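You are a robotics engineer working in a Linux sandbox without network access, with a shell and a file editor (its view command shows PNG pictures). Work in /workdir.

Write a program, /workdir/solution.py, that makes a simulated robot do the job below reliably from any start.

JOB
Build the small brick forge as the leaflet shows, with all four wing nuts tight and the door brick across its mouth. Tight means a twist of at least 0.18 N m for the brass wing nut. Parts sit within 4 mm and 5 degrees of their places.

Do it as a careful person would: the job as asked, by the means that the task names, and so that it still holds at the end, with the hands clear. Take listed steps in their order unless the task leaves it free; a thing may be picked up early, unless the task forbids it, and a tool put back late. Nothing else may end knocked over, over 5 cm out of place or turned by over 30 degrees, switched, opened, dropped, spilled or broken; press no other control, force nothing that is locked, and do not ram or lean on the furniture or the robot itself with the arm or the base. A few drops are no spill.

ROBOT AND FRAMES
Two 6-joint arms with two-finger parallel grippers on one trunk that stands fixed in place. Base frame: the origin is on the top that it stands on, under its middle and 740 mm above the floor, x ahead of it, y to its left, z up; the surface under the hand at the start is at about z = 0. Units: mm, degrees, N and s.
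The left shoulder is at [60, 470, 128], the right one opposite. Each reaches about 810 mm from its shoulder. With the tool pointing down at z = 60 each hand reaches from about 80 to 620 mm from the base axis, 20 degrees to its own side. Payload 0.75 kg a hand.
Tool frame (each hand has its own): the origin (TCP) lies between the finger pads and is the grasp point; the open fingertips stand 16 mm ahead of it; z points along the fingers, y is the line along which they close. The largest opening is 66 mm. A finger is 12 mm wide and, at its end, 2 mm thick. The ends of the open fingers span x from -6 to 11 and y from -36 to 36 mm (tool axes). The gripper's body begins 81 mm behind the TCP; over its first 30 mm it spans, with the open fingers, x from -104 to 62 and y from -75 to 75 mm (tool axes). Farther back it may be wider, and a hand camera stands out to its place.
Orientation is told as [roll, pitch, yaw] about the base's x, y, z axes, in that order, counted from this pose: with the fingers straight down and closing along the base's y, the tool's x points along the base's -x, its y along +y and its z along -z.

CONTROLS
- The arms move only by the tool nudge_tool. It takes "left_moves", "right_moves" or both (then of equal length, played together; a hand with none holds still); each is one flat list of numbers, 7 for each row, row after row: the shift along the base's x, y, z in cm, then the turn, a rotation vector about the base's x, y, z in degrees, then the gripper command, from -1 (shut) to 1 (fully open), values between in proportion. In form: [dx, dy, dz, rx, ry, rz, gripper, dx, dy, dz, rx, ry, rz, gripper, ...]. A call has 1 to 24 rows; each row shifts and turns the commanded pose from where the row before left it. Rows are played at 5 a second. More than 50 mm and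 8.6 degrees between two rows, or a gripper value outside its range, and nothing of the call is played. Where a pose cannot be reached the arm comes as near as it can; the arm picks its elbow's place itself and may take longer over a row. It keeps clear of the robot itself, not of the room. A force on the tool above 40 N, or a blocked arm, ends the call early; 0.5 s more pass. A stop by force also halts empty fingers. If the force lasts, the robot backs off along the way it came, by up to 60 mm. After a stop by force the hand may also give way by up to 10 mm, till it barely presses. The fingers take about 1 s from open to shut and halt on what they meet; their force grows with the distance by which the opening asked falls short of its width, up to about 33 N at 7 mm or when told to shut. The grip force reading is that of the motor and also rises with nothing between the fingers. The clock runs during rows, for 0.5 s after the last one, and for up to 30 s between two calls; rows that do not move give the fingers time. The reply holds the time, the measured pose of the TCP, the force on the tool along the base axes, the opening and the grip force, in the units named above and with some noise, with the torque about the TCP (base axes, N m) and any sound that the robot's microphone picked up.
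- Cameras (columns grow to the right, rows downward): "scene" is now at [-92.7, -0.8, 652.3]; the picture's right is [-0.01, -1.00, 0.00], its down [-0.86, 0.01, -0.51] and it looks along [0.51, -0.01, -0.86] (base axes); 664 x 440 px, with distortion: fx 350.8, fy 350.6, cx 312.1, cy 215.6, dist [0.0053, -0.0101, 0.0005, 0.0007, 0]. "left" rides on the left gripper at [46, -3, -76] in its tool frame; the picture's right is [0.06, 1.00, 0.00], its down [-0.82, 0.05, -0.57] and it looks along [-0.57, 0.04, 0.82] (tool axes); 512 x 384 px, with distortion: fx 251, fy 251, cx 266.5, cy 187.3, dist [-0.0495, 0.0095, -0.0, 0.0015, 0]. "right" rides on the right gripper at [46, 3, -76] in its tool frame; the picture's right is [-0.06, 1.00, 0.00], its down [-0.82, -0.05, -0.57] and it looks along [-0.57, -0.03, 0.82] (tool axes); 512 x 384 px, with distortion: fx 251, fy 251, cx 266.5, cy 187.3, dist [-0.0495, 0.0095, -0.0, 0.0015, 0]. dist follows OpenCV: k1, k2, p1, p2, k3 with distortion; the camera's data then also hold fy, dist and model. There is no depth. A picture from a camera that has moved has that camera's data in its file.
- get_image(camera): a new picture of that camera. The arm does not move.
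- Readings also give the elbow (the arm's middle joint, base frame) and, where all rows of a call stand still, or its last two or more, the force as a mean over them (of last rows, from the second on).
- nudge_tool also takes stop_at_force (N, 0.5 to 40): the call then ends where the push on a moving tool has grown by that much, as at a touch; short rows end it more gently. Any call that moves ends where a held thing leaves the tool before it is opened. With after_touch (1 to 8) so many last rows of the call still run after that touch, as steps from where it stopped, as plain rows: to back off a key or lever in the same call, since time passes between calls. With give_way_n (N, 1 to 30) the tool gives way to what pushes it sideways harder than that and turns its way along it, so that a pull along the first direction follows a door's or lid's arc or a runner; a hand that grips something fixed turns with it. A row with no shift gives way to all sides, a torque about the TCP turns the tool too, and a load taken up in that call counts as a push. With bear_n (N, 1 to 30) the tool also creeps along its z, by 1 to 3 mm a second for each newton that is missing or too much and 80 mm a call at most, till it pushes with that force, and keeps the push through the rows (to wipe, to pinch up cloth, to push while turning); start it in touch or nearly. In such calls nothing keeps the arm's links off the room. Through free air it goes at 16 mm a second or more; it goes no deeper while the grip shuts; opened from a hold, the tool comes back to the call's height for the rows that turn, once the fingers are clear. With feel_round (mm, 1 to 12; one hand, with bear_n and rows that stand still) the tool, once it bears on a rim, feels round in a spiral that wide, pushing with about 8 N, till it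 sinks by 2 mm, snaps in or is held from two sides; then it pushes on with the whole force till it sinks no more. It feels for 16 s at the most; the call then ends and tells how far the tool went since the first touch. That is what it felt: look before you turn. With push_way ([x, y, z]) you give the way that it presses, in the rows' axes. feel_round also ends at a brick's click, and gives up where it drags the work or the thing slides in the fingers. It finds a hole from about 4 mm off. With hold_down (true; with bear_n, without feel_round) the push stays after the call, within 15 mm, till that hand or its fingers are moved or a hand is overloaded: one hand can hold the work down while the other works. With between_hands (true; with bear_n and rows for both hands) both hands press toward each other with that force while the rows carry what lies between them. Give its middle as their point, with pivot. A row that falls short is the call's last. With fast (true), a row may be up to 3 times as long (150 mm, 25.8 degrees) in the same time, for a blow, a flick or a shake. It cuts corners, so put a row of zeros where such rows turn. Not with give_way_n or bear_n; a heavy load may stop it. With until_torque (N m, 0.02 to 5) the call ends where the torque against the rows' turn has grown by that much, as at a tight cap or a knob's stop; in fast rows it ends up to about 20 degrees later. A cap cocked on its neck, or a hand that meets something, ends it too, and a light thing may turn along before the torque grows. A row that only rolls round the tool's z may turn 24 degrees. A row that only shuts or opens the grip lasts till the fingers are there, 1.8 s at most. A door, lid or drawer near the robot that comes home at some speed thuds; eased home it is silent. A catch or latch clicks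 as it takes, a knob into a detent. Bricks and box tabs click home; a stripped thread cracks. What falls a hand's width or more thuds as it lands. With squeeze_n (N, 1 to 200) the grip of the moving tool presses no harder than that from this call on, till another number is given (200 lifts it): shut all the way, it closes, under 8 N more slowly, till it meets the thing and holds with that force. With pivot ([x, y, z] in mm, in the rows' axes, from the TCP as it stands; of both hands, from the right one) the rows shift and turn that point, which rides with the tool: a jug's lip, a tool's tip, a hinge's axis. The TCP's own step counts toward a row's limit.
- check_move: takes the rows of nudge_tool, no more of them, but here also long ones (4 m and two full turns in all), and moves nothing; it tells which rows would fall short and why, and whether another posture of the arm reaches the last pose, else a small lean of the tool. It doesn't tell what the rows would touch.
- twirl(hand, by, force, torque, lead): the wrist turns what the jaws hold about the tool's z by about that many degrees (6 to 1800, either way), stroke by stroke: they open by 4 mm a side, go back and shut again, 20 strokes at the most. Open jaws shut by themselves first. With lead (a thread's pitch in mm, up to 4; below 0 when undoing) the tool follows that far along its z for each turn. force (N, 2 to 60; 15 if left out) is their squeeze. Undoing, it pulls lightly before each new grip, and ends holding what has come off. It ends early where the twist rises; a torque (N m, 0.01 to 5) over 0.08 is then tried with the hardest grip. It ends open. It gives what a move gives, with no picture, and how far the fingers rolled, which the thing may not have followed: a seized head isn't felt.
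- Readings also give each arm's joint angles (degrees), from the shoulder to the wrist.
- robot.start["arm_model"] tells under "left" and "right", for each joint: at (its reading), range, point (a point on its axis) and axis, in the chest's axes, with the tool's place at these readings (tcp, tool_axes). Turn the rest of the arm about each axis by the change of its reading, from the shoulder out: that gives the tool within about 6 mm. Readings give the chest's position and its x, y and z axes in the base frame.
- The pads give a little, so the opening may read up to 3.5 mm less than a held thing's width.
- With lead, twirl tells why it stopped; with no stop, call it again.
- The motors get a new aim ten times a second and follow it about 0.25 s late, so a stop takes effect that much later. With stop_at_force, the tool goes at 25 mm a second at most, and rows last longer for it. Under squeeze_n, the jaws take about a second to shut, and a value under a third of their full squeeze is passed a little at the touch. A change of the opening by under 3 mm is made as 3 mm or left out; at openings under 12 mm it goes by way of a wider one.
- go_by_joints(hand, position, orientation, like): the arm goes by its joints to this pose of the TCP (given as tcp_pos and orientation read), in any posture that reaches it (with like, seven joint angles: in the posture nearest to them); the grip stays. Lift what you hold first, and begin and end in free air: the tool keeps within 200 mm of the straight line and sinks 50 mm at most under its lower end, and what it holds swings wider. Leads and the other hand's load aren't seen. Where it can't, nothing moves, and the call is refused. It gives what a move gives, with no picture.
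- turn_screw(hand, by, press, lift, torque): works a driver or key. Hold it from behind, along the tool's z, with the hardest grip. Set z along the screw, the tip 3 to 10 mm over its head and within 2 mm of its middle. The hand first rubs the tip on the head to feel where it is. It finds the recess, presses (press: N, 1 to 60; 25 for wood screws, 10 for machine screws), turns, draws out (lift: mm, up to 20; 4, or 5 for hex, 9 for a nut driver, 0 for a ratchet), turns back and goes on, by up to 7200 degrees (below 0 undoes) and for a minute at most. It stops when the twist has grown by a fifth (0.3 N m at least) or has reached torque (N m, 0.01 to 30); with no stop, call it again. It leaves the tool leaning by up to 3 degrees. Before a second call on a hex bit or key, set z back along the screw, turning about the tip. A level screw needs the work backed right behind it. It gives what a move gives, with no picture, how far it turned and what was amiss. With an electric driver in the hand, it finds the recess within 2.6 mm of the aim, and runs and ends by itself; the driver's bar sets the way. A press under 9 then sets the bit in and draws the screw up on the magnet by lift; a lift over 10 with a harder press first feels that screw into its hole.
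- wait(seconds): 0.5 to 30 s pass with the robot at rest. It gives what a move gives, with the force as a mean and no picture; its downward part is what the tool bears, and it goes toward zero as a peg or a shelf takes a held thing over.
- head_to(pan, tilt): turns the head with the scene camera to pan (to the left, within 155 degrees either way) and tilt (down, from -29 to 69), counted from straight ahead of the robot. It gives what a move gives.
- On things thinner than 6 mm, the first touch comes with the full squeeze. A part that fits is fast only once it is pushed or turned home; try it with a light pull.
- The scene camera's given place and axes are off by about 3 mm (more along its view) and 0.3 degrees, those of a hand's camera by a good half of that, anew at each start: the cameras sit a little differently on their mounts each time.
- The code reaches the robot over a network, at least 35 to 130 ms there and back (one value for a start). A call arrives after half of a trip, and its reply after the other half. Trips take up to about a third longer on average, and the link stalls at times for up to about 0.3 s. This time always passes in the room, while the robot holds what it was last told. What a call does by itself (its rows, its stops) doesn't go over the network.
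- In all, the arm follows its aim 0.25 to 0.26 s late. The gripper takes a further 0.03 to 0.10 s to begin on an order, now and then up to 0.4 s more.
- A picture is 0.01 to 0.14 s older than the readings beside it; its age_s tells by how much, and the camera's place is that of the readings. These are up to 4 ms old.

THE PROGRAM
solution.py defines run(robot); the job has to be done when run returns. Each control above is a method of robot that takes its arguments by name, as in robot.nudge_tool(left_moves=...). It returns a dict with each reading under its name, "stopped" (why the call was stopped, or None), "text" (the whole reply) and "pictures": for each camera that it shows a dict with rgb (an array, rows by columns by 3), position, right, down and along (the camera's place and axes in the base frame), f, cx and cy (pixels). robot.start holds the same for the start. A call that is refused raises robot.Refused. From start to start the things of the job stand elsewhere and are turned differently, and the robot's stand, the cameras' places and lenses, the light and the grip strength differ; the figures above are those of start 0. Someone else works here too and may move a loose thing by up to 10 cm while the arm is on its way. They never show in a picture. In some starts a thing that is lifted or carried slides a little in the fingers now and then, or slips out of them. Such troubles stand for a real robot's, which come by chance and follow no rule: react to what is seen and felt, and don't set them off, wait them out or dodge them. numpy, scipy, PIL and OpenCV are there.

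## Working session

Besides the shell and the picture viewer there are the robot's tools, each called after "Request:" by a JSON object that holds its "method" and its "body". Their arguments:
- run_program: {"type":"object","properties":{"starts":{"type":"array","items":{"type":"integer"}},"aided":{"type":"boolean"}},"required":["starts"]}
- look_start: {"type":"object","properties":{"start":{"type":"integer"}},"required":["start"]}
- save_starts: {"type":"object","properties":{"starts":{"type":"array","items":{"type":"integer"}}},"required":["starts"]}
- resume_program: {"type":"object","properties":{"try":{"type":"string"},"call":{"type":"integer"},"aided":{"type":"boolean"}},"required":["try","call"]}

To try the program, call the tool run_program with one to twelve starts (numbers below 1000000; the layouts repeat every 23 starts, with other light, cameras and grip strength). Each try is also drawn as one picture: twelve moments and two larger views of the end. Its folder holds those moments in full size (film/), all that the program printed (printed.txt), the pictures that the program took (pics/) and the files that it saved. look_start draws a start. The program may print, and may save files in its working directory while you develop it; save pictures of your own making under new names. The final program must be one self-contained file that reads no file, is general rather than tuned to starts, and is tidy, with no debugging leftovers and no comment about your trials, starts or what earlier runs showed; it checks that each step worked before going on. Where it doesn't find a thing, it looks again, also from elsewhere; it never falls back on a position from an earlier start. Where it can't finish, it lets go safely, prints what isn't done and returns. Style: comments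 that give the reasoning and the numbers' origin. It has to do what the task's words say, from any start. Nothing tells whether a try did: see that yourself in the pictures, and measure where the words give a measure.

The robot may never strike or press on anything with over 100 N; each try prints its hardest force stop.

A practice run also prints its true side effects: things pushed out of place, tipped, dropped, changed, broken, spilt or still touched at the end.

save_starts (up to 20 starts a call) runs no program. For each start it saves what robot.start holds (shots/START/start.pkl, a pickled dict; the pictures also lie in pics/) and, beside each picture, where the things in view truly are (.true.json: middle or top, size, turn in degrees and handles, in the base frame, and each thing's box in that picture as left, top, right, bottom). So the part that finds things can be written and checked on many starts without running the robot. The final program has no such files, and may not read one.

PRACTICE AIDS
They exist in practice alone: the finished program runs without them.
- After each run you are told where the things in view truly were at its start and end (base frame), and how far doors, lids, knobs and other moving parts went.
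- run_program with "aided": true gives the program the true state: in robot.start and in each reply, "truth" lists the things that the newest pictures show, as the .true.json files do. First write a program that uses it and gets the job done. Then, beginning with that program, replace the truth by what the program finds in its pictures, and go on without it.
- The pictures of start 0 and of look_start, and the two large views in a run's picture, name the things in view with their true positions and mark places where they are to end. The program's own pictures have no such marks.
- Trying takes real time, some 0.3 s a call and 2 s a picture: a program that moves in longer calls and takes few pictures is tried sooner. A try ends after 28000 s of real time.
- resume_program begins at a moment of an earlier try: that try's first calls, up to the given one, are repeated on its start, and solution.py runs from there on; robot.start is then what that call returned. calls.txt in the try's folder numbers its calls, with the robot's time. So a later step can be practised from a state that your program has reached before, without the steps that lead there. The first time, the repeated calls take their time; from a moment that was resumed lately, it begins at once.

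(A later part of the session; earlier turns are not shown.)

```bash
cd /workdir; cat src/30_picture.py src/40_arm.py
```

```text
# ---------------------------------------------------------------------------
# Pictures: the lens model, and finding the edges of known shapes.
# ---------------------------------------------------------------------------


class Picture:
    def __init__(self, data):
        self.rgb = np.asarray(data["rgb"])
        self.height, self.width = self.rgb.shape[:2]
        self.f = np.array([data["f"], data.get("fy", data["f"])], float)
        self.centre = np.array([data["cx"], data["cy"]], float)
        self.dist = np.asarray(data.get("dist", np.zeros(5)), float)
        u, _, v = np.linalg.svd(np.array([data["right"], data["down"], data["along"]], float).T)
        self.told = pose(data["position"], u @ v)
        # Edges are sought in the root of the brightness and in two colour differences, which are
        # weighted up: a shaded brick is as dark as the table, but greyer.
        root = np.sqrt(self.rgb.astype(np.float32) + 6)
        mix = np.array([[1 / 3, 1 / 3, 1 / 3], [0.8, 0, -0.8], [-0.6, 1.2, -0.6]], np.float32)
        self.tones = cv2.GaussianBlur(root @ mix.T, (0, 0), 0.6)
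        self.maps = {}
        self.colours = {}
        self.robot = np.zeros((self.height, self.width), np.uint8)  # 1 where the robot is in the way

    def project(self, Q):
        """The pixels of points given in the camera's frame."""
        k1, k2, p1, p2, k3 = self.dist
        depth = np.maximum(Q[..., 2], 1.0)
        x, y = np.clip(Q[..., 0] / depth, -2, 2), np.clip(Q[..., 1] / depth, -2, 2)
        r2 = x * x + y * y
        gain = 1 + r2 * (k1 + r2 * (k2 + r2 * k3))
        u = x * gain + 2 * p1 * x * y + p2 * (r2 + 2 * x * x)
        v = y * gain + p1 * (r2 + 2 * y * y) + 2 * p2 * x * y
        return np.stack([u, v], -1) * self.f + self.centre

    def slopes(self, Q):
        """How the pixels of these points change with them: N x 2 x 3."""
        here = self.project(Q)
        return np.stack([(self.project(Q + 0.05 * e) - here) / 0.05 for e in np.eye(3)], -1)

    def rays(self, pixels):
        K = np.array([[self.f[0], 0, self.centre[0]], [0, self.f[1], self.centre[1]], [0, 0, 1]])
        flat_points = cv2.undistortPoints(np.asarray(pixels, float).reshape(-1, 1, 2), K, self.dist)[:, 0]
        return np.c_[flat_points, np.ones(len(flat_points))]

    def inside(self, pixels, border=3):
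        return ((pixels >= border) & (pixels <= np.array([self.width, self.height]) - 1 - border)).all(-1)

    def sample(self, image, pixels):
        pixels = pixels.astype(np.float32)
        return cv2.remap(image, pixels[..., 0], pixels[..., 1], cv2.INTER_LINEAR, borderMode=cv2.BORDER_REPLICATE)

    def pick(self, image, pixels, *layer):
        """The values of the nearest pixels; 0 outside the picture."""
        u = np.clip(pixels[..., 0] + 0.5, 0, self.width - 1).astype(int)
        v = np.clip(pixels[..., 1] + 0.5, 0, self.height - 1).astype(int)
        return image[(*layer, v, u)] * self.inside(pixels, 0)

    def clear(self, pixels):
        return self.inside(pixels) & (self.pick(self.robot, pixels) == 0)

    def paint(self, mask, Q, rim=0):
        """Marks the outline of a convex body, given by its corners in the camera's frame."""
        if Q[:, 2].max() > 20:
            hull = cv2.convexHull(np.round(self.project(Q)).astype(np.int32))
            cv2.fillConvexPoly(mask, hull, 1)
            cv2.polylines(mask, [hull], True, 1, 2 * rim + 1)

    def sort_colours(self, table_pixels):
        """Evidence (0 to 1) for each colour, judged against the table, which takes out the camera's cast."""
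        logs = np.log(cv2.GaussianBlur(self.rgb.astype(np.float32), (0, 0), 0.8) + 8)
        red, green, blue = logs.transpose(2, 0, 1)
        tints = np.dstack([red - blue, green - (red + blue) / 2, green])
        table = np.stack([self.pick(tints[..., i], table_pixels) for i in range(3)], 1)
        if len(table) > 20:
            tints -= np.median(table[table[:, 0] >= np.percentile(table[:, 0], 75) - 0.15], 0)
        else:
            tints -= [0.46, 0.07, 4.65]  # the table under ordinary light
        warm, yellow, light = tints.transpose(2, 0, 1)
        # Against the table, bricks and steel are 0.2 to 0.4 less warm, the red bricks 0.2 warmer
        # and 0.03 less yellow, brass 0.1 to 0.3 yellower; the table itself scatters by 0.04 and 0.01.
        grey = np.clip((-warm - 0.08) / 0.1, 0, 1)
        brass = np.clip((yellow - 0.045) / 0.05, 0, 1)
        reddish = np.clip((warm - 3 * yellow - 0.1) / 0.12, 0, 1) * (1 - brass) * (warm > 0)
        glint = np.clip((light - 0.4) / 0.2, 0, 1) * (cv2.dilate(brass, np.ones((7, 7))) > 0.9)
        self.colours = {"grey": grey, "red": reddish, "brass": np.maximum(brass, glint),
                        "dark": grey * np.clip((0.5 - light) / 0.4, 0, 1),
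                        "wood": np.clip((yellow - 0.005) / 0.02, 0, 1) * (1 - brass) * np.clip((light + 0.3) / 0.3, 0, 1)}

    def find_edges(self, pixels, normals, reach):
        """For each point the offset along its normal to the likeliest edge, and that edge's strength."""
        steps = np.arange(-math.ceil(reach) - 1.5, math.ceil(reach) + 2, 0.5)
        line = pixels[:, None] + steps[None, :, None] * normals[:, None]
        sideways = normals[:, None, ::-1] * [1, -1]
        profile = sum(self.sample(self.tones, line + s * sideways) for s in (-1, 0, 1)) / 3
        slope = norm(profile[:, 2:] - profile[:, :-2], axis=2)
        left, middle, right = slope[:, :-2], slope[:, 1:-1], slope[:, 2:]
        steps = steps[2:-2]
        peak = (middle >= left) & (middle > right)
        merit = peak * np.minimum(middle, 1.0) * np.exp(-0.5 * (steps / (0.7 * reach)) ** 2)
        rows, best = np.arange(len(pixels)), merit.argmax(1)
        a, b, c = left[rows, best], middle[rows, best], right[rows, best]
        fine = np.clip(0.25 * (c - a) / np.maximum(2 * b - a - c, 1e-6), -0.25, 0.25)
        return steps[best] + fine, b * peak[rows, best]

    def edge_maps(self, blur):
        """Eight maps, one for each direction, of how near a pixel is to an edge across that direction."""
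        if "sharp" not in self.maps:
            gx, gy = (cv2.Sobel(self.tones, cv2.CV_32F, *d) / 8 for d in ((1, 0), (0, 1)))
            xx, yy, xy = (gx * gx).sum(2), (gy * gy).sum(2), (gx * gy).sum(2)
            strength = np.clip((np.sqrt(xx + yy) - 0.12) / 0.45, 0, 1)
            double = np.arctan2(2 * xy, xx - yy)
            self.maps["sharp"] = [strength * np.maximum(np.cos(double - k * math.pi / 4), 0) ** 2 for k in range(8)]
        if blur not in self.maps:
            size = 2 * round(0.7 * blur) + 1
            disc = cv2.getStructuringElement(cv2.MORPH_ELLIPSE, (size, size))
            self.maps[blur] = np.array([cv2.GaussianBlur(cv2.dilate(m.astype(np.float32), disc), (0, 0), 0.6 * blur)
                                        for m in self.maps["sharp"]])
        return self.maps[blur]

    def edge_support(self, pixels, normals, blur):
        """Edge evidence (0 to 1) at pixels (... x N x 2) for edges with these normals."""
        way = np.round(np.arctan2(normals[..., 1], normals[..., 0]) / (math.pi / 8)).astype(int) % 8
        return self.pick(self.edge_maps(blur), pixels, way)

    def outline(self, shape, poses, rows):
        """Pixels and normals of a shape's edge points, for one pose in the camera's frame or many."""
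        R = np.swapaxes(poses[..., :3, :3], -1, -2)
        Q, D = shape.points[rows] @ R + poses[..., None, :3, 3], shape.tangents[rows] @ R
        along = unit(D[..., :2] * Q[..., 2:] - Q[..., :2] * D[..., 2:])
        return self.project(Q), along[..., ::-1] * [1, -1], Q
# ---------------------------------------------------------------------------
# An arm: its chain, its errors, its bulk, and moving it in spite of the joints' friction.
# Joint angles are in degrees and turn the same way for both arms.
# ---------------------------------------------------------------------------

# Link sizes as arm_model gives them.
UPPER_ARM, FOREARM, HAND = np.array([59.55, 0, 300.0]), 300.0, 199.7
# The joints' ranges less some room for corrections. The elbow is straight at 11.2 degrees; the
# wrist stays bent one way, so that each pose has one posture and no path meets a singularity.
LOW = np.array([-150, -95, 19, -165, 18, -168.0])
HIGH = np.array([150, 67, 168, 165, 122, 168.0])
# A joint stops within about this of where its friction should stop it.
SCATTER = np.array([0.06, 0.18, 0.12, 0.06, 0.07, 0.07])
OPEN = 66.0
TIPS = 16 * Z  # the point between the fingertips, in the tool's frame
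UNTURNED = np.diag([-1.0, 1, -1])  # the tool's axes at orientation [0, 0, 0]
# The two edges of a finger that outline it for the hand's camera, from its pad, in the tool's axes.
FINGER_EDGES = (((-0.06, -0.75, 16.27), (-28.12, 6.71, -65.53)), ((7.1, 2.65, 20.24), (17.44, 24.49, -31.09)))


def chain(q):
    """The tool's pose from the shoulder, and each joint's axis and a point on it."""
    a = np.asarray(q) * DEG
    turret = rot(Z * a[0])
    elbow = turret @ rot(Y * a[1]) @ UPPER_ARM
    forearm = turret @ rot(Y * (a[1] + a[2] - math.pi / 2))
    wrist = elbow + FOREARM * forearm[:, 0]
    fork = forearm @ rot(X * a[3]) @ rot(Y * a[4])
    tool = pose(wrist + HAND * fork[:, 0], fork @ rot(X * a[5]) @ rot(Y * math.pi / 2))
    axes = np.array([Z, turret[:, 1], turret[:, 1], forearm[:, 0], fork[:, 1], fork[:, 0]])
    return tool, axes, np.array([0 * Z, 0 * Z, elbow, wrist, wrist, wrist])


def aim_for(q, ways=0):
    """The aims that just move the joints on from q in these ways (1, -1, or 0 to rest). Weight pulls
    a joint off its aim, and friction holds it within a band; at the shoulder both grow with the reach."""
    out = norm(chain(q)[2][3, :2]) / 500
    return q + [0, -1.1 * out, -0.45, 0, 0, 0] + ways * np.array([0.17, 0.35 + 0.45 * out, 0.42, 0.15, 0.24, 0.2])


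def solve_chain(T):
    """The angles that bring the tool to a pose given from the shoulder; a straight arm if it is too far."""
    wrist = T[:3, 3] - HAND * T[:3, 2]
    upper, crook = norm(UPPER_ARM), math.atan2(UPPER_ARM[0], UPPER_ARM[2])
    bend = math.acos(min(1, max(-1, (wrist @ wrist - upper ** 2 - FOREARM ** 2) / (2 * upper * FOREARM))))
    swing = math.atan2(wrist[1], wrist[0])
    lean = (math.atan2(math.hypot(wrist[0], wrist[1]), wrist[2]) - crook
            - math.atan2(FOREARM * math.sin(bend), upper + FOREARM * math.cos(bend)))
    M = (rot(Z * swing) @ rot(Y * (lean + bend + crook - math.pi / 2))).T @ T[:3, :3] @ rot(-Y * math.pi / 2)
    return np.array([swing, lean, bend + crook, math.atan2(M[1, 0], -M[2, 0]),
                     math.acos(min(1, max(-1, M[0, 0]))), math.atan2(M[0, 1], M[0, 2])]) / DEG


@functools.lru_cache(None)
def gripper(width):
    """The fingers, rail, camera, bracket and motor in the tool's frame, measured on pictures of a hand."""
    solids = [box((-32, 32), (-76, 76), (-112, -81), 9), box((32, 63), (-20, 20), (-110, -76), 9),
              box((-112, -32), (-29, 29), (-150, -101), 12), box((-36, 36), (-46, 46), (-190, -112), 15)]
    for s in (1, -1):
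        def ring(x, y, z):
            return [(a * x, s * (width / 2 + b), z) for a, b in ((-1, y[0]), (1, y[0]), (1, y[1]), (-1, y[1]))]
        solids += [Solid(ring(6, (0, 2.5), 16), ring(30, (3, 26), -52)), Solid(ring(30, (3, 26), -52), ring(30, (3, 36), -81), 9)]
    return Shape(solids)


def finger_outlines(width):
    """Convex clouds, in the tool's frame, that cover what the hand's camera sees of the fingers."""
    blade = [(6.7, -0.7, 16.8), (-4.5, -0.7, 16), (6.7, 2.5, 16.8), (12.5, 4, -31), (13.5, 27, -33), (-30, 5, -54), (-30, 40, -60)]
    knuckle = [(x, y, z) for x, z in ((17, -40), (28, -48), (28, -60), (18, -62)) for y in (4, 19)]
    root = [(x, y, z) for x, z in ((19, -58), (-30, -54), (-30, -72), (19, -70)) for y in (4.5, 28)]
    return [(np.array(cloud) + Y * width / 2) * [1, s, 1] for cloud in (blade, knuckle, root) for s in (1, -1)]


def find_mount(picture, mount, width, random):
    """Where a hand's camera truly sits, from the outline of its own fingers, and how much of that outline fits."""
    sides = [(np.array(edge) + Y * width / 2) * [1, s, 1] for edge in FINGER_EDGES for s in (1, -1)]
    edges = types.SimpleNamespace(points=np.vstack([a + np.linspace(0.05, 0.85, 20)[:, None] * (b - a) for a, b in sides]),
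                                  tangents=np.repeat([unit(b - a) for a, b in sides], 20, axis=0))
    for mm, blur in ((2.2, 6), (0.8, 3), (0.4, 1.5)):
        mounts = twisted_many(mount, random.normal(size=(2000, 6)) * [mm, mm, mm, 0, 0, 0])
        pixels, normals, _ = picture.outline(edges, np.linalg.inv(mounts), slice(None))
        mount = mounts[picture.edge_support(pixels, normals, blur).mean(1).argmax()]
    for reach in (3, 2, 1.5):
        pixels, normals, Q = picture.outline(edges, inv(mount), slice(None))
        offsets, strengths = picture.find_edges(pixels, normals, reach)
        weights = np.clip((strengths - 0.15) / 0.4, 0, 1) / (1 + (offsets / (0.25 * reach)) ** 2) ** 2
        A = -np.einsum("ni,nij->nj", normals, picture.slopes(Q)) @ mount[:3, :3].T
        mount = pose(np.linalg.solve(A.T @ (A * weights[:, None]) + np.eye(3), A.T @ (weights * offsets))) @ mount
    return mount, np.sort((weights > 0.2).reshape(4, -1).mean(1))[1]


class Trouble(Exception):
    """A step did not come off as planned."""


class Arm:
    ERRORS = 18  # joint offsets, the shoulder's twist, and a twist of the tool that fades as the arm moves on

    def __init__(self, robot, side):
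        self.robot, self.side = robot, side
        self.shoulder = np.array([60.0, 470.0 if side == "left" else -470.0, 128.0])
        self.offsets, self.mounting, self.drift = np.zeros(6), np.zeros(6), np.zeros(6)
        self.at = None  # where these errors lie in the world's state
        self.read(robot.start)
        self.forget_aim()
        self.opening = OPEN
        self.load, self.grip = None, None

    def forget_aim(self):
        """Rows only shift the robot's commanded pose, which is never told. It is guessed, as joint angles."""
        self.aim, self.aim_spread = aim_for(self.q), np.diag((4 * SCATTER) ** 2)

    def read(self, reply):
        R = Rotation.from_euler("xyz", reply[self.side + "_orientation"], degrees=True).as_matrix()
        self.told = pose(reply[self.side + "_tcp_pos"], R @ UNTURNED)
        self.q = solve_chain(pose(-self.shoulder) @ self.told)
        self.width = reply[self.side + "_width"]
        self.reply = reply

    def root(self):
        return twisted(pose(self.shoulder), self.mounting)

    def tool_at(self, q):
        """Where the tool truly is when the joints read q."""
        return twisted(self.root() @ chain(q + self.offsets)[0], self.drift)

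    @property
    def T(self):
        return self.tool_at(self.q)

    def angles_for(self, T):
        return solve_chain(inv(self.root()) @ twisted(T, -self.drift)) - self.offsets

    def reach(self, T):
        """The readings at which the tool is truly at T, or None where it cannot get there."""
        q = self.angles_for(T)
        return q if (q > LOW).all() and (q < HIGH).all() and q[2] + self.offsets[2] > LOW[2] - 4 else None

    def joint_twists(self, q):
        """The tool's twist about the origin for one degree of each joint."""
        _, axes, points = chain(q + self.offsets)
        root = self.root()
        axes = axes @ root[:3, :3].T
        return np.vstack([np.cross(move(root, points), axes).T, axes.T]) * DEG

    def slopes(self, size):
        J = np.zeros((6, size))
        J[:, self.at] = np.hstack([self.joint_twists(self.q), lever(self.shoulder), lever(self.T[:3, 3])])
        return J

    def correct(self, step):
        self.offsets, self.mounting, self.drift = np.split(np.r_[self.offsets, self.mounting, self.drift] + step, 3)

    def balls(self, q):
        """The middles of balls of 45 mm radius that cover the upper arm, forearm and wrist."""
        tool, _, points = chain(q)
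        elbow, wrist = points[2], points[3]
        return self.shoulder + np.vstack([np.linspace(0.4 * elbow, elbow, 4), np.linspace(elbow, wrist, 8)[1:],
                                          wrist + 45 * tool[:3, 2]])

    def call(self, name, **arguments):
        reply = getattr(self.robot, name)(**arguments)
        self.read(reply)
        return reply

    def play(self, aims, pace=40.0, rests=1, **options):
        """Takes the joints' aim through a list of angles, at most pace mm a row. Returns why it stopped early."""
        rows, here = [], self.aim
        for aim in aims:
            far, angle = np.max([gap(chain(here + (aim - here) * s)[0], chain(here + (aim - here) * (s + 0.1))[0])
                                 for s in (0, 0.45, 0.9)], 0) * 10
            rolling = np.abs(aim - here)[:5].max() < 1e-6
            count = max(1, math.ceil(far / pace), math.ceil(angle / (min(20, pace / 2) if rolling else min(7.8, pace / 3))))
            poses = [chain(q)[0] for q in np.linspace(here, aim, count + 1)]
            rows += [twist_between(a, b) / [10, 10, 10, DEG, DEG, DEG] for a, b in zip(poses, poses[1:])]
            here = aim
        # Each row is carried out with an error of about 0.5 mm, which stays in the commanded pose.
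        wander = np.linalg.inv(lever(-self.tool_at(here)[:3, 3]) @ self.joint_twists(np.maximum(here, LOW - 3)))
        self.aim, self.aim_spread = here, self.aim_spread + len(rows) * wander @ spread(0.5, 0.06) @ wander.T
        rows += [np.zeros(6)] * rests
        for first in range(0, len(rows), 24):
            moves = [float(v) for row in rows[first:first + 24] for v in (*row, 2 * self.opening / OPEN - 1)]
            reply = self.call("nudge_tool", **{self.side + "_moves": moves}, **options)
            if reply["stopped"] or "out of reach" in reply["text"]:
                self.forget_aim()  # the robot goes on from about where the arm is
                return reply["stopped"] or "out of reach"
        return None

    def follow(self, path, pace=40.0, free=True):
        """Leads the joints along a list of angles, each with its aim ahead by its friction."""
        aims, ways = [], np.zeros(6)
        for last, q in zip([self.q, *path], path):
            before, ways = ways, np.clip((q - last) / 0.04, -1, 1)
            if pace < 20 and np.abs(aim_for(q, ways) - aim_for(q, before)).max() > 0.2:
                aims.append(aim_for(last, ways))
            aims.append(aim_for(q, ways))
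        stopped = self.play(aims, pace)
        if stopped:
            raise Trouble(f"the {self.side} arm was stopped: {stopped}")
        if free:
            self.learn_aim(self.q - last, ways, len(path) == 1)

    def learn_aim(self, step, ways, single):
        """A joint that has moved has its aim at the edge of its band; one that stuck has it inside."""
        moved = (np.abs(step) > 0.12) & (single | (step * ways > 0))
        inside = np.clip(self.aim, aim_for(self.q, -0.7), aim_for(self.q, 0.7))
        stuck = ~moved & (np.abs(ways) == 1) & single
        off = np.where(moved, aim_for(self.q, np.sign(step)), inside) - self.aim
        H, S = np.eye(6)[moved | stuck], self.aim_spread
        gain = S @ H.T @ np.linalg.inv(H @ (S + np.diag(0.5 * SCATTER ** 2)) @ H.T)
        self.aim, self.aim_spread = self.aim + gain @ H @ off, S - gain @ H @ S + np.diag(0.3 * SCATTER ** 2)

    def miss(self, goal, point=(0, 0, 0)):
        """The twist from the tool to a goal, told at a point of the tool's frame."""
        return twist_between(self.T @ pose(point), goal @ pose(point))

    def settle(self, goal, slack, point=(0, 0, 0), tries=8):
        """Brings the tool to a pose. slack is the miss that is just allowed at the point, for each
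        part of a twist (mm, degrees). Returns the miss as a multiple of the slack."""
        weights = 1 / (np.asarray(slack, float) * [1, 1, 1, DEG, DEG, DEG])
        for attempt in range(tries + 1):
            miss = weights * self.miss(goal, point)
            if np.abs(miss).max() < 1 or attempt == tries:
                return np.abs(miss).max()
            J = weights[:, None] * lever(-move(self.T, point)) @ self.joint_twists(self.q)
            # Each joint that is moved adds its own scatter, so only those are moved that earn it.
            best, step = np.inf, None
            for chosen in itertools.islice(itertools.product((False, True), repeat=6), 1, None):
                chosen = np.array(chosen)
                part = np.linalg.lstsq(J[:, chosen], miss, rcond=None)[0]
                cost = ((miss - J[:, chosen] @ part) ** 2).sum() + ((J * SCATTER)[:, chosen] ** 2).sum() + (part ** 2).sum() / 50
                if cost < best:
                    best, step = cost, np.zeros(6)
                    step[chosen] = part
            self.follow([self.q + step])

    def line(self, goal, step=12.0):
        """The angles along a straight line from the tool to a pose."""
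        here = self.T
        twist = twist_between(here, goal)
        count = max(1, math.ceil(max(norm(twist[:3]), 200 * norm(twist[3:])) / step))
        return [self.angles_for(twisted(here, twist * (i + 1) / count)) for i in range(count)]

    def arc(self, centre, goal):
        """The angles along a way to a pose that swings round the upright line through a centre."""
        angle = twist_between(self.T, goal)[5] / DEG
        rest = twist_between(self.T, about(centre, -angle) @ goal)
        shares = np.linspace(0, 1, 2 + int(abs(angle) / 10))[1:]
        return [self.angles_for(about(centre, angle * s) @ twisted(self.T, rest * s)) for s in shares]

    def dipped(self, q, depth):
        """The angles after the tool has sunk by a depth with the shoulder's pitch alone. The other
        joints then stay held by their friction, so this short move adds no sideways scatter."""
        twist = lever(-self.tool_at(q)[:3, 3]) @ self.joint_twists(q)[:, 1]
        return q - np.eye(6)[1] * depth / twist[2]

    def dip(self, depth, pace=9.0, free=False):
        self.follow([self.dipped(self.q, depth)], pace, free)

    def roll(self, angle, **options):
        """Turns the last joint alone to an angle. Returns why it stopped early."""
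        return self.play([np.r_[self.aim[:5], angle]], **options)

    def set_aim(self, aim):
        """Goes to an aim that is told outright, which clears what the rows' errors have added up to."""
        T = pose(self.shoulder) @ chain(aim)[0]
        mirror = [-1, 1, 1, -1, 1, -1] if self.side == "left" else 1
        try:
            stopped = self.call("go_by_joints", hand=self.side, position=T[:3, 3].tolist(), like=np.insert(aim * mirror, 2, 0).tolist(),
                                orientation=Rotation.from_matrix(T[:3, :3] @ UNTURNED).as_euler("xyz", degrees=True).tolist())["stopped"]
            self.forget_aim()
            self.aim = self.aim if stopped else aim
        except self.robot.Refused:
            stopped = self.play([np.r_[aim[:5], self.aim[5]], aim])
        if stopped:
            raise Trouble(f"the {self.side} arm was stopped: {stopped}")

    @property
    def twist(self):
        """The torque (N m) with which the hand turns something clockwise."""
        return -self.told[:3, 2] @ self.reply[self.side + "_wrist_torque"]

    def set_opening(self, width):
        self.opening = min(OPEN, max(0.0, width))
        self.play([], rests=2)
```

```bash
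cd /workdir; cat src/50_world.py
```

```text
# ---------------------------------------------------------------------------
# What is where. One Kalman filter holds the poses of all things together with the errors of the
# cameras and arms, so every picture of a known thing also calibrates the arm that took it.
# ---------------------------------------------------------------------------

# The head's post, which leans back, and the feet of the two arms.
FIXTURES = Shape([cone(6, 0, (0, 20), (55, 55), 20), shifted(cone(5, 0, (10, 560), (30, 30)), turn(Y, -13), 20)]
                 + [s for y in (470, -470) for s in (cone(60, y, (0, 20), (112, 112), 20), cone(60, y, (20, 150), (80, 75), 20),
                                                     box((-160, 0), (y - 60, y + 60), (0, 90), 20))])
ARM_DRIFT, HEAD_DRIFT = spread(0.5, 0.1), spread(0.5, 0.05)
ON_TABLE = np.array([1, 1, 0.03, 0.03, 0.03, 1])  # a thing that lies on something is unsure only along it


def on_table(P):
    return (P[..., 0] > -60) & (P[..., 0] < 730) & (np.abs(P[..., 1]) < 690)


class Node:
    """A thing or a camera. Its pose is kept in the frame of what carries it: the table, the base or an arm."""

    def __init__(self, kind=None, local=None, parent=None):
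        self.kind, self.local, self.parent = kind, local, parent
        self.shape = kind and kind.shape
        self.at = None
        self.unsure = False  # has to be searched for before its edges can be followed
        self.doubts = 0  # pictures in a row that should have shown it and did not
        self.sketchy = False  # only its place is known, not how it lies
        self.built_in = False
        self.failures = 0  # tries to put it in its place that came to nothing
        self.merit = 0.0  # how well it fitted when it was found

    @property
    def T(self):
        return self.local if self.parent is None else self.parent.T @ self.local

    def slopes(self, size):
        """How the pose, as a twist about the origin, changes with the world's state."""
        J = np.zeros((6, size)) if self.parent is None else self.parent.slopes(size)
        J[:, self.at] = lever(self.T[:3, 3], np.eye(3) if self.parent is None else self.parent.T[:3, :3])
        return J

    def correct(self, step):
        if self.local is not None:
            self.local = twisted(self.local, step)


class World:
    def __init__(self, robot):
        self.robot = robot
        self.random = np.random.default_rng(0)
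        self.arms = [Arm(robot, side) for side in ("left", "right")]
        self.head = Node(local=np.eye(4))
        self.eyes = {"scene": Node(local=np.eye(4), parent=self.head)}
        self.eyes.update({arm.side: Node(parent=arm) for arm in self.arms})
        self.last_view = {}
        self.things = [Node(kind) for kind in KINDS for _ in range(kind.count)]
        self.base = self.things[0]
        self.rack = []  # where straps were seen on their rack, which stays behind
        self.nodes = [*self.arms, self.head, *self.eyes.values(), *self.things]
        self.size = 0
        for node in self.nodes:
            node.at = slice(self.size, self.size + getattr(node, "ERRORS", 6))
            self.size = node.at.stop
        self.P = np.zeros((self.size, self.size))
        self.reset(self.eyes["scene"], spread((3, 3, 4), 0.3))
        for arm in self.arms:
            joints = np.diag(np.square([1.5, 0.8, 0.8, 3.0, 1.5, 2.5]))
            self.reset(arm, block_diag(joints, spread(3, (0.35, 0.35, 0)), ARM_DRIFT))
            picture = Picture(robot.start["pictures"][arm.side])
            told = inv(arm.told) @ picture.told
            mount, fit = find_mount(picture, told, arm.width, self.random)
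            self.eyes[arm.side].local = mount if fit > 0.5 else told
            self.reset(self.eyes[arm.side], spread(0.4 if fit > 0.5 else 2, 0.18))

    def reset(self, node, covariance):
        self.P[node.at], self.P[:, node.at] = 0, 0
        self.P[node.at, node.at] = covariance

    def set(self, thing, T, covariance, parent=None):
        """Starts a thing afresh at a pose, which is unsure by a covariance in its parent's axes."""
        thing.parent, thing.local = parent, T if parent is None else inv(parent.T) @ T
        thing.unsure, thing.sketchy, thing.doubts = True, False, 0
        self.reset(thing, covariance)

    def set_down(self, thing, T, mm, degrees, parent=None):
        self.set(thing, T, spread(mm, degrees) * ON_TABLE ** 2, parent)

    def loosen(self, thing, covariance):
        """Allows for a thing having moved a little."""
        self.P[thing.at, thing.at] += covariance
        thing.unsure = True

    def lose(self, thing):
        thing.local, thing.parent, thing.built_in = None, None, False

    def known(self, kind=None):
        return [t for t in self.things if t.local is not None and kind in (None, t.kind)]

    def correct(self, step):
        for node in self.nodes:
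            node.correct(step[node.at])

    def take(self, camera):
        """A new picture, with the robot masked out and the colours sorted."""
        picture = Picture(self.robot.get_image(camera=camera)["pictures"][camera])
        picture.eye = eye = self.eyes[camera]
        far, angle = gap(self.last_view.get(camera, np.eye(4)), picture.told)
        self.last_view[camera] = picture.told
        if camera == "scene":
            self.recall(picture)
        else:
            # What the arm's model leaves unexplained holds for about a hand's length of travel.
            arm, kept = eye.parent, math.exp(-(far + 3 * angle) / 200)
            arm.drift = arm.drift * kept
            at = slice(arm.at.stop - 6, arm.at.stop)
            self.P[at] *= kept
            self.P[:, at] *= kept
            self.P[at, at] += (1 - kept ** 2) * ARM_DRIFT
        into = inv(eye.T)
        for arm in self.arms:
            if arm is eye.parent:
                for cloud in finger_outlines(arm.width):
                    picture.paint(picture.robot, move(inv(eye.local), cloud), 4)
                continue
            hull = 44 * unit(np.array(list(itertools.product((1, 0, -1), repeat=3))))
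            bodies = [ball + hull for ball in arm.balls(arm.q)] + [move(arm.T, s.corners) for s in gripper(OPEN).solids]
            for corners in bodies:
                if move(into, corners)[:, 2].min() > 20:
                    picture.paint(picture.robot, move(into, corners), 3)
        grid = np.mgrid[4:picture.width:12, 4:picture.height:12].reshape(2, -1).T.astype(float)
        table = self.on_plane(picture, grid, 0)
        bare = on_table(table) & picture.clear(grid)
        picture.sort_colours(grid[bare & (picture.pick(self.covered(picture), grid) == 0)])
        return picture

    def recall(self, picture):
        """Puts the head where it was for one of its pictures."""
        self.head.local = picture.told
        self.reset(self.head, HEAD_DRIFT)

    def on_plane(self, picture, pixels, z):
        T = picture.eye.T
        rays = picture.rays(pixels) @ T[:3, :3].T
        return T[:3, 3] + rays * ((z - T[2, 3]) / np.minimum(rays[:, 2], -1e-3))[:, None]

    def covered(self, picture):
        """A mask of the pixels that known things account for."""
        mask, into = np.zeros_like(picture.robot), inv(picture.eye.T)
        for shape, T in [(FIXTURES, np.eye(4))] + [(t.shape, t.T) for t in self.known()]:
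            for solid in shape.solids:
                Q = move(into @ T, solid.corners)
                if Q[:, 2].min() > 5:
                    picture.paint(mask, Q, 1)
        return mask

    def showing(self, picture, placed):
        """For each (shape, pose), the edge points that the picture should show, thinned to about 3 px apart."""
        camera, found = picture.eye.T, []
        for shape, T in placed:
            rows = np.flatnonzero(shape.facing(move(inv(T), camera[:3, 3])))
            Q = move(inv(camera) @ T, shape.points[rows])
            pixels = picture.project(Q)
            good = picture.clear(pixels) & (Q[:, 2] > 20)
            _, firsts = np.unique(pixels[good] // 3 @ [1, 1000], return_index=True)
            found.append(rows[good][np.sort(firsts)])
        points = np.vstack([move(T, shape.points[rows]) for (shape, T), rows in zip(placed, found)])
        hidden = np.zeros(len(points), bool)
        sight = unit(points - camera[:3, 3])
        for shape, T in [(FIXTURES, np.eye(4))] + [(t.shape, t.T) for t in self.known()] + placed[:len(placed) == 1]:
            middle = move(T, shape.middle) - camera[:3, 3]
            near = np.flatnonzero((middle @ middle - (sight @ middle) ** 2 < shape.radius ** 2) & ~hidden)
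            eye, local = move(inv(T), camera[:3, 3]), move(inv(T), points[near])
            for solid in shape.solids if len(near) else ():
                hidden[near] |= solid.hides(eye, local, 0.7)
        return [rows[~h] for rows, h in zip(found, np.split(hidden, np.cumsum([len(rows) for rows in found])))]

    def support(self, picture, shape, T, rows):
        """The share of these edge points at which the picture has an edge."""
        pixels, normals, _ = picture.outline(shape, inv(picture.eye.T) @ T, rows)
        offsets, strengths = picture.find_edges(pixels, normals, 1.5)
        return float(((np.abs(offsets) < 1.1) & (strengths > 0.2)).mean())

    def score(self, picture, kind, poses, rows, blur):
        """How well a kind of thing fits the picture at each of many poses: by its edges, and a little by its colour."""
        poses = inv(picture.eye.T) @ poses
        pixels, normals, _ = picture.outline(kind.shape, poses, rows)
        eyes = -np.einsum("nji,nj->ni", poses[:, :3, :3], poses[:, :3, 3])
        shown = kind.shape.facing(eyes, rows) & picture.clear(pixels)
        edges = (picture.edge_support(pixels, normals, blur) * shown).sum(1) / (shown.sum(1) + 0.1 * len(rows))
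        return edges + 0.4 * self.tint(picture, kind, poses)

    def tint(self, picture, kind, poses, alone=False):
        """The share of a thing's core that has its colour, for poses in the camera's frame.
        For a thing that lies alone, that colour counts against it where it runs on past the ends."""
        def share(points):
            pixels = picture.project(move_many(poses, points))
            clear = picture.clear(pixels)
            return (picture.pick(picture.colours[kind.colour], pixels) * clear).sum(-1) / (clear.sum(-1) + 0.5)
        return share(kind.core) - (0.8 * share(kind.beyond) if alone else 0)

    def search(self, picture, placed, centre, covariance, pixels, count):
        """The twist about a centre, drawn from a covariance, that best lays some (kind, pose, rows) on the
        picture. Rounds of guesses close in on it while the edges are sharpened from a blur of so many pixels."""
        root = np.linalg.cholesky(covariance + 1e-12 * np.eye(6))
        total = sum(len(rows) for _, _, rows in placed)
        placed = [(kind, T, rows[::math.ceil(total / (70 + 20 * len(placed)))]) for kind, T, rows in placed]
        guesses = np.vstack([np.zeros(6), self.random.normal(size=(count, 6))])
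        for blur in [b for b in (10, 6, 6, 3, 3) if b <= max(3, 0.7 * pixels)] + [1.5, 1.5]:
            moves = twisted_many(pose(centre), guesses @ root.T) @ pose(-centre)
            scores = sum(len(rows) * self.score(picture, kind, moves @ T, rows, blur) for kind, T, rows in placed)
            scores = scores / sum(len(rows) for _, _, rows in placed) - 0.003 * (guesses ** 2).sum(1)
            best = guesses[np.argsort(-scores)[:max(8, count // 60)]]
            jitter = self.random.multivariate_normal(np.zeros(6), 0.4 * np.cov(best.T) + 1e-4 * np.eye(6), max(60, count // 4))
            guesses = np.vstack([best, best[self.random.integers(0, len(best), len(jitter))] + jitter])
        return root @ best[0]

    def fit(self, picture, things):
        """Corrects the state from the edges of these things. Returns the support of each that was in view."""
        eye = picture.eye
        rows = dict(zip(things, self.showing(picture, [(t.shape, t.T) for t in things]))) if things else {}
        things = sorted((t for t in things if len(rows[t]) >= 12), key=lambda t: -len(rows[t]))
        if not things:
            return {}
        total = np.zeros(self.size)
        # How unsure the best seen thing is against the camera tells whether a search has to come first.
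        lead = things[0]
        centre = move(lead.T, lead.shape.points[rows[lead]].mean(0))
        J = lever(-centre) @ (lead.slopes(self.size) - eye.slopes(self.size))
        S = J @ self.P @ J.T + spread(0.01, 0.001)
        unsure = math.sqrt(np.trace(S[:3, :3]) + np.trace(S[3:, 3:]) * lead.shape.radius ** 2 / 3)
        pixels = unsure * picture.f[0] / norm(centre - eye.T[:3, 3])
        if pixels > 2.5:
            placed = [(t.kind, t.T, rows[t]) for t in things[:8]]
            total = self.P @ J.T @ np.linalg.solve(S, self.search(picture, placed, centre, S, pixels, 2500 if pixels > 8 else 600))
            self.correct(total)
        supports = {}
        for reach in (4, 3, 2, None, 2, 1.5):
            if reach in (4, None):
                rows = dict(zip(things, self.showing(picture, [(t.shape, t.T) for t in things])))
                things = [t for t in things if len(rows[t]) >= 12]
            if reach is None:  # things that do not fit are not where they were thought to be
                supports = {t: self.support(picture, t.shape, t.T, rows[t]) for t in things}
                things = [t for t in things if supports[t] > 0.45]
            if not things:
                self.correct(-total)
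                return supports
            if reach:
                H, g = self.weigh_edges(picture, things, rows, reach)
                gain = np.eye(self.size) + self.P @ H
                step = np.linalg.solve(gain, self.P @ g - total)
                self.correct(step)
                total = total + step
        self.P = np.linalg.solve(gain, self.P)
        self.P = (self.P + self.P.T) / 2
        for thing in things:
            thing.unsure = False
        return supports

    def weigh_edges(self, picture, things, rows, reach):
        """The normal equations that the edges found within reach pixels give for the state."""
        camera, of_eye = picture.eye.T, picture.eye.slopes(self.size)
        H, g = np.zeros((self.size, self.size)), np.zeros(self.size)
        for thing in things:
            pixels, normals, Q = picture.outline(thing.shape, inv(camera) @ thing.T, rows[thing])
            offsets, strengths = picture.find_edges(pixels, normals, reach)
            weights = np.clip((strengths - 0.15) / 0.5, 0, 1) / (1 + (offsets / (0.25 * reach)) ** 2) ** 2 / 0.5 ** 2
            points = move(camera, Q)
            centre = points.mean(0)
            pull = np.einsum("ni,nij->nj", normals, picture.slopes(Q)) @ camera[:3, :3].T
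            A = np.c_[pull, np.cross(points - centre, pull)]
            own = A.T @ (A * weights[:, None])
            # Shading shifts all edges of a thing alike, by about 0.25 px, however many there are.
            shift = 0.25 * Q[:, 2].mean() / picture.f[0]
            damp = np.linalg.inv(np.eye(6) + own @ spread(shift, shift / thing.shape.radius / DEG))
            J = lever(-centre) @ (thing.slopes(self.size) - of_eye)
            H += J.T @ damp @ own @ J
            g += J.T @ damp @ A.T @ (weights * offsets)
        return H, g

    def look(self, camera):
        """Takes a picture and learns from all known things in it. The picture keeps their supports."""
        picture = self.take(camera)
        here = picture.eye.T[:3, 3]
        # The edges of a thing under 14 px in radius blur into one another; paper and wood are not measured exactly.
        things = [t for t in self.known() if t.kind not in (LEAFLET, HOLDER) and not t.sketchy
                  and t.shape.radius * picture.f[0] / norm(t.T[:3, 3] - here) > 14]
        unsure = [t for t in things if t.unsure]
        picture.supports = self.fit(picture, [t for t in things if not t.unsure])
        for thing in sorted(unsure, key=lambda t: -t.shape.radius):
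            picture.supports.update(self.fit(picture, [thing]))
        for thing, support in picture.supports.items():
            if support > 0.45:
                thing.doubts = 0
            elif support < 0.3 and self.in_view(picture, thing) > 0.5:
                thing.doubts += 1
        return picture

    def in_view(self, picture, thing):
        """The share of a thing that is neither hidden nor outside the picture."""
        camera, points = picture.eye.T, move(thing.T, thing.kind.core)
        seen = picture.clear(picture.project(move(inv(camera), points)))
        for other in self.known():
            for solid in other.shape.solids if other is not thing else ():
                seen &= ~solid.hides(move(inv(other.T), camera[:3, 3]), move(inv(other.T), points), 1)
        return seen.mean()

    def forge(self):
        """The base and all that has been built onto it."""
        return [thing for thing in self.known() if thing is self.base or thing.built_in]

    def candidates(self, picture, kind, rest, free, near, radius):
        """Places where a thing of this kind may lie in this way, each with its merit."""
        v, u = np.nonzero((picture.colours[kind.colour] > 0.6) & free)
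        if len(u) < 4:
            return []
        middle = move(rest, kind.core.mean(0))
        spots = self.on_plane(picture, np.c_[u, v][self.random.integers(0, len(u), min(30000, 30 * len(u)))], middle[2])
        spots = spots[(norm(spots[:, :2] - near[:2], axis=1) < radius) & on_table(spots)][:10000]
        twists = np.c_[spots - middle, np.zeros((len(spots), 2)), self.random.uniform(-math.pi, math.pi, len(spots))]
        if not len(spots):
            return []
        if kind is LEAFLET:  # it faces the robot
            twists[:, 5] /= 12
        twists[:, :2] += self.random.normal(size=(len(spots), 2)) * (0.3 * kind.shape.radius if kind is NUT else 1)
        poses = twisted_many(pose(middle), twists) @ pose(-middle) @ rest
        into = inv(picture.eye.T)
        poses = poses[np.argsort(-self.tint(picture, kind, into @ poses, True))[:2500]]
        rows = np.arange(len(kind.shape.points))
        rows = np.sort(self.random.permutation(rows)[:110])
        size = kind.shape.radius * picture.f[0] / np.median(norm(spots - picture.eye.T[:3, 3], axis=1))
        poses = poses[np.argsort(-self.score(picture, kind, poses, rows, 6 if size > 60 else 3))]
        found = []
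        while len(poses) and len(found) < 2 * kind.count + 3:
            T, centre = poses[0], move(poses[0], kind.shape.middle)
            apart = np.abs(move(poses[0], kind.shape.corners[:6]) - move_many(poses, kind.shape.corners[:6])).max((1, 2))
            poses = poses[(apart > 0.5 * kind.shape.radius) & ((kind is BASE) | (kind is NUT) | (norm(poses[:, :3, 3] - T[:3, 3], axis=1) > 20))]
            wide = spread(2 + 0.06 * kind.shape.radius, 12 if kind is NUT else 5) * np.array([1, 1, 0, 0, 0, 1])
            twist = self.search(picture, [(kind, T, np.arange(len(kind.shape.points)))], centre, wide, 0.12 * size, 240)
            T = twisted(pose(centre), twist) @ pose(-centre) @ T
            found.append((self.merit(picture, kind, T, free), kind, T))
        return found

    def merit(self, picture, kind, T, free):
        """About 0.9 for a thing that is there and in full view, and under 0.5 for a chance fit."""
        rows = self.showing(picture, [(kind.shape, T)])[0]
        seen = inv(picture.eye.T) @ T
        bare = picture.pick(free, picture.project(move(seen, kind.core))).mean()
        if len(rows) < 12 or bare < 0.45 or not on_table(T[:3, 3]):
            return 0.0
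        pixels, normals, _ = picture.outline(kind.shape, seen, rows)
        edges = (self.support(picture, kind.shape, T, rows) + (picture.edge_support(pixels, normals, 1.5) > 0.25).mean()) / 2
        return edges + 0.4 * (self.tint(picture, kind, seen, True) - 1) + 0.3 * (bare - 1)

    def detect(self, picture, kinds, near=(300, 0), radius=800, usual=True, least=0.6):
        """Looks for the missing things of these kinds within a radius of a place, and returns those found."""
        free = (self.covered(picture) | picture.robot) == 0
        options = [option for kind in kinds if len(self.known(kind)) < kind.count
                   for rest in kind.rests[:1 if usual else None]
                   for option in self.candidates(picture, kind, rest, free, np.array(near), radius)]
        found = []
        for merit, kind, T in sorted(options, key=lambda option: -option[0]):
            missing = [t for t in self.things if t.kind is kind and t.local is None]
            taken = any(t.shape.distance(move(inv(t.T) @ T, kind.core)).min() < -0.5 for t in self.known())
            if merit > least and missing and not taken:
                missing[0].merit = merit
                self.set_down(missing[0], T, 3, 4)
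                found.append(missing[0])
                if kind is STRAP and T[2, 3] > 10:
                    self.rack = self.rack[-1:] + [T]
        for thing in found:
            if thing.kind not in (LEAFLET, HOLDER):
                self.fit(picture, [thing])
        return found

    def spot_nuts(self, picture):
        """From afar a wing nut is just a speck of brass; how it lies is left to a closer look."""
        brass = (picture.colours["brass"] > 0.7) & ((self.covered(picture) | picture.robot) == 0)
        _, labels = cv2.connectedComponents(cv2.dilate(brass.astype(np.uint8), np.ones((3, 3))))
        specks = [np.argwhere((labels == i) & brass)[:, ::-1] for i in range(1, labels.max() + 1)]
        for pixels in sorted(specks, key=lambda s: -len(s)):
            spot = self.on_plane(picture, pixels.mean(0, keepdims=True), 6)[0]
            area = len(pixels) * (norm(spot - picture.eye.T[:3, 3]) / picture.f[0]) ** 2  # 150 to 400 mm2 for a whole nut
            missing = [t for t in self.things if t.kind is NUT and t.local is None]
            if (missing and 50 < area < 1200 and on_table(spot)
                    and all(norm(t.T[:2, 3] - spot[:2]) > 25 for t in self.known(NUT))):
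                self.set_down(missing[0], flat(*spot[:2], 0, 0), 5, 5)
                missing[0].sketchy = True
```

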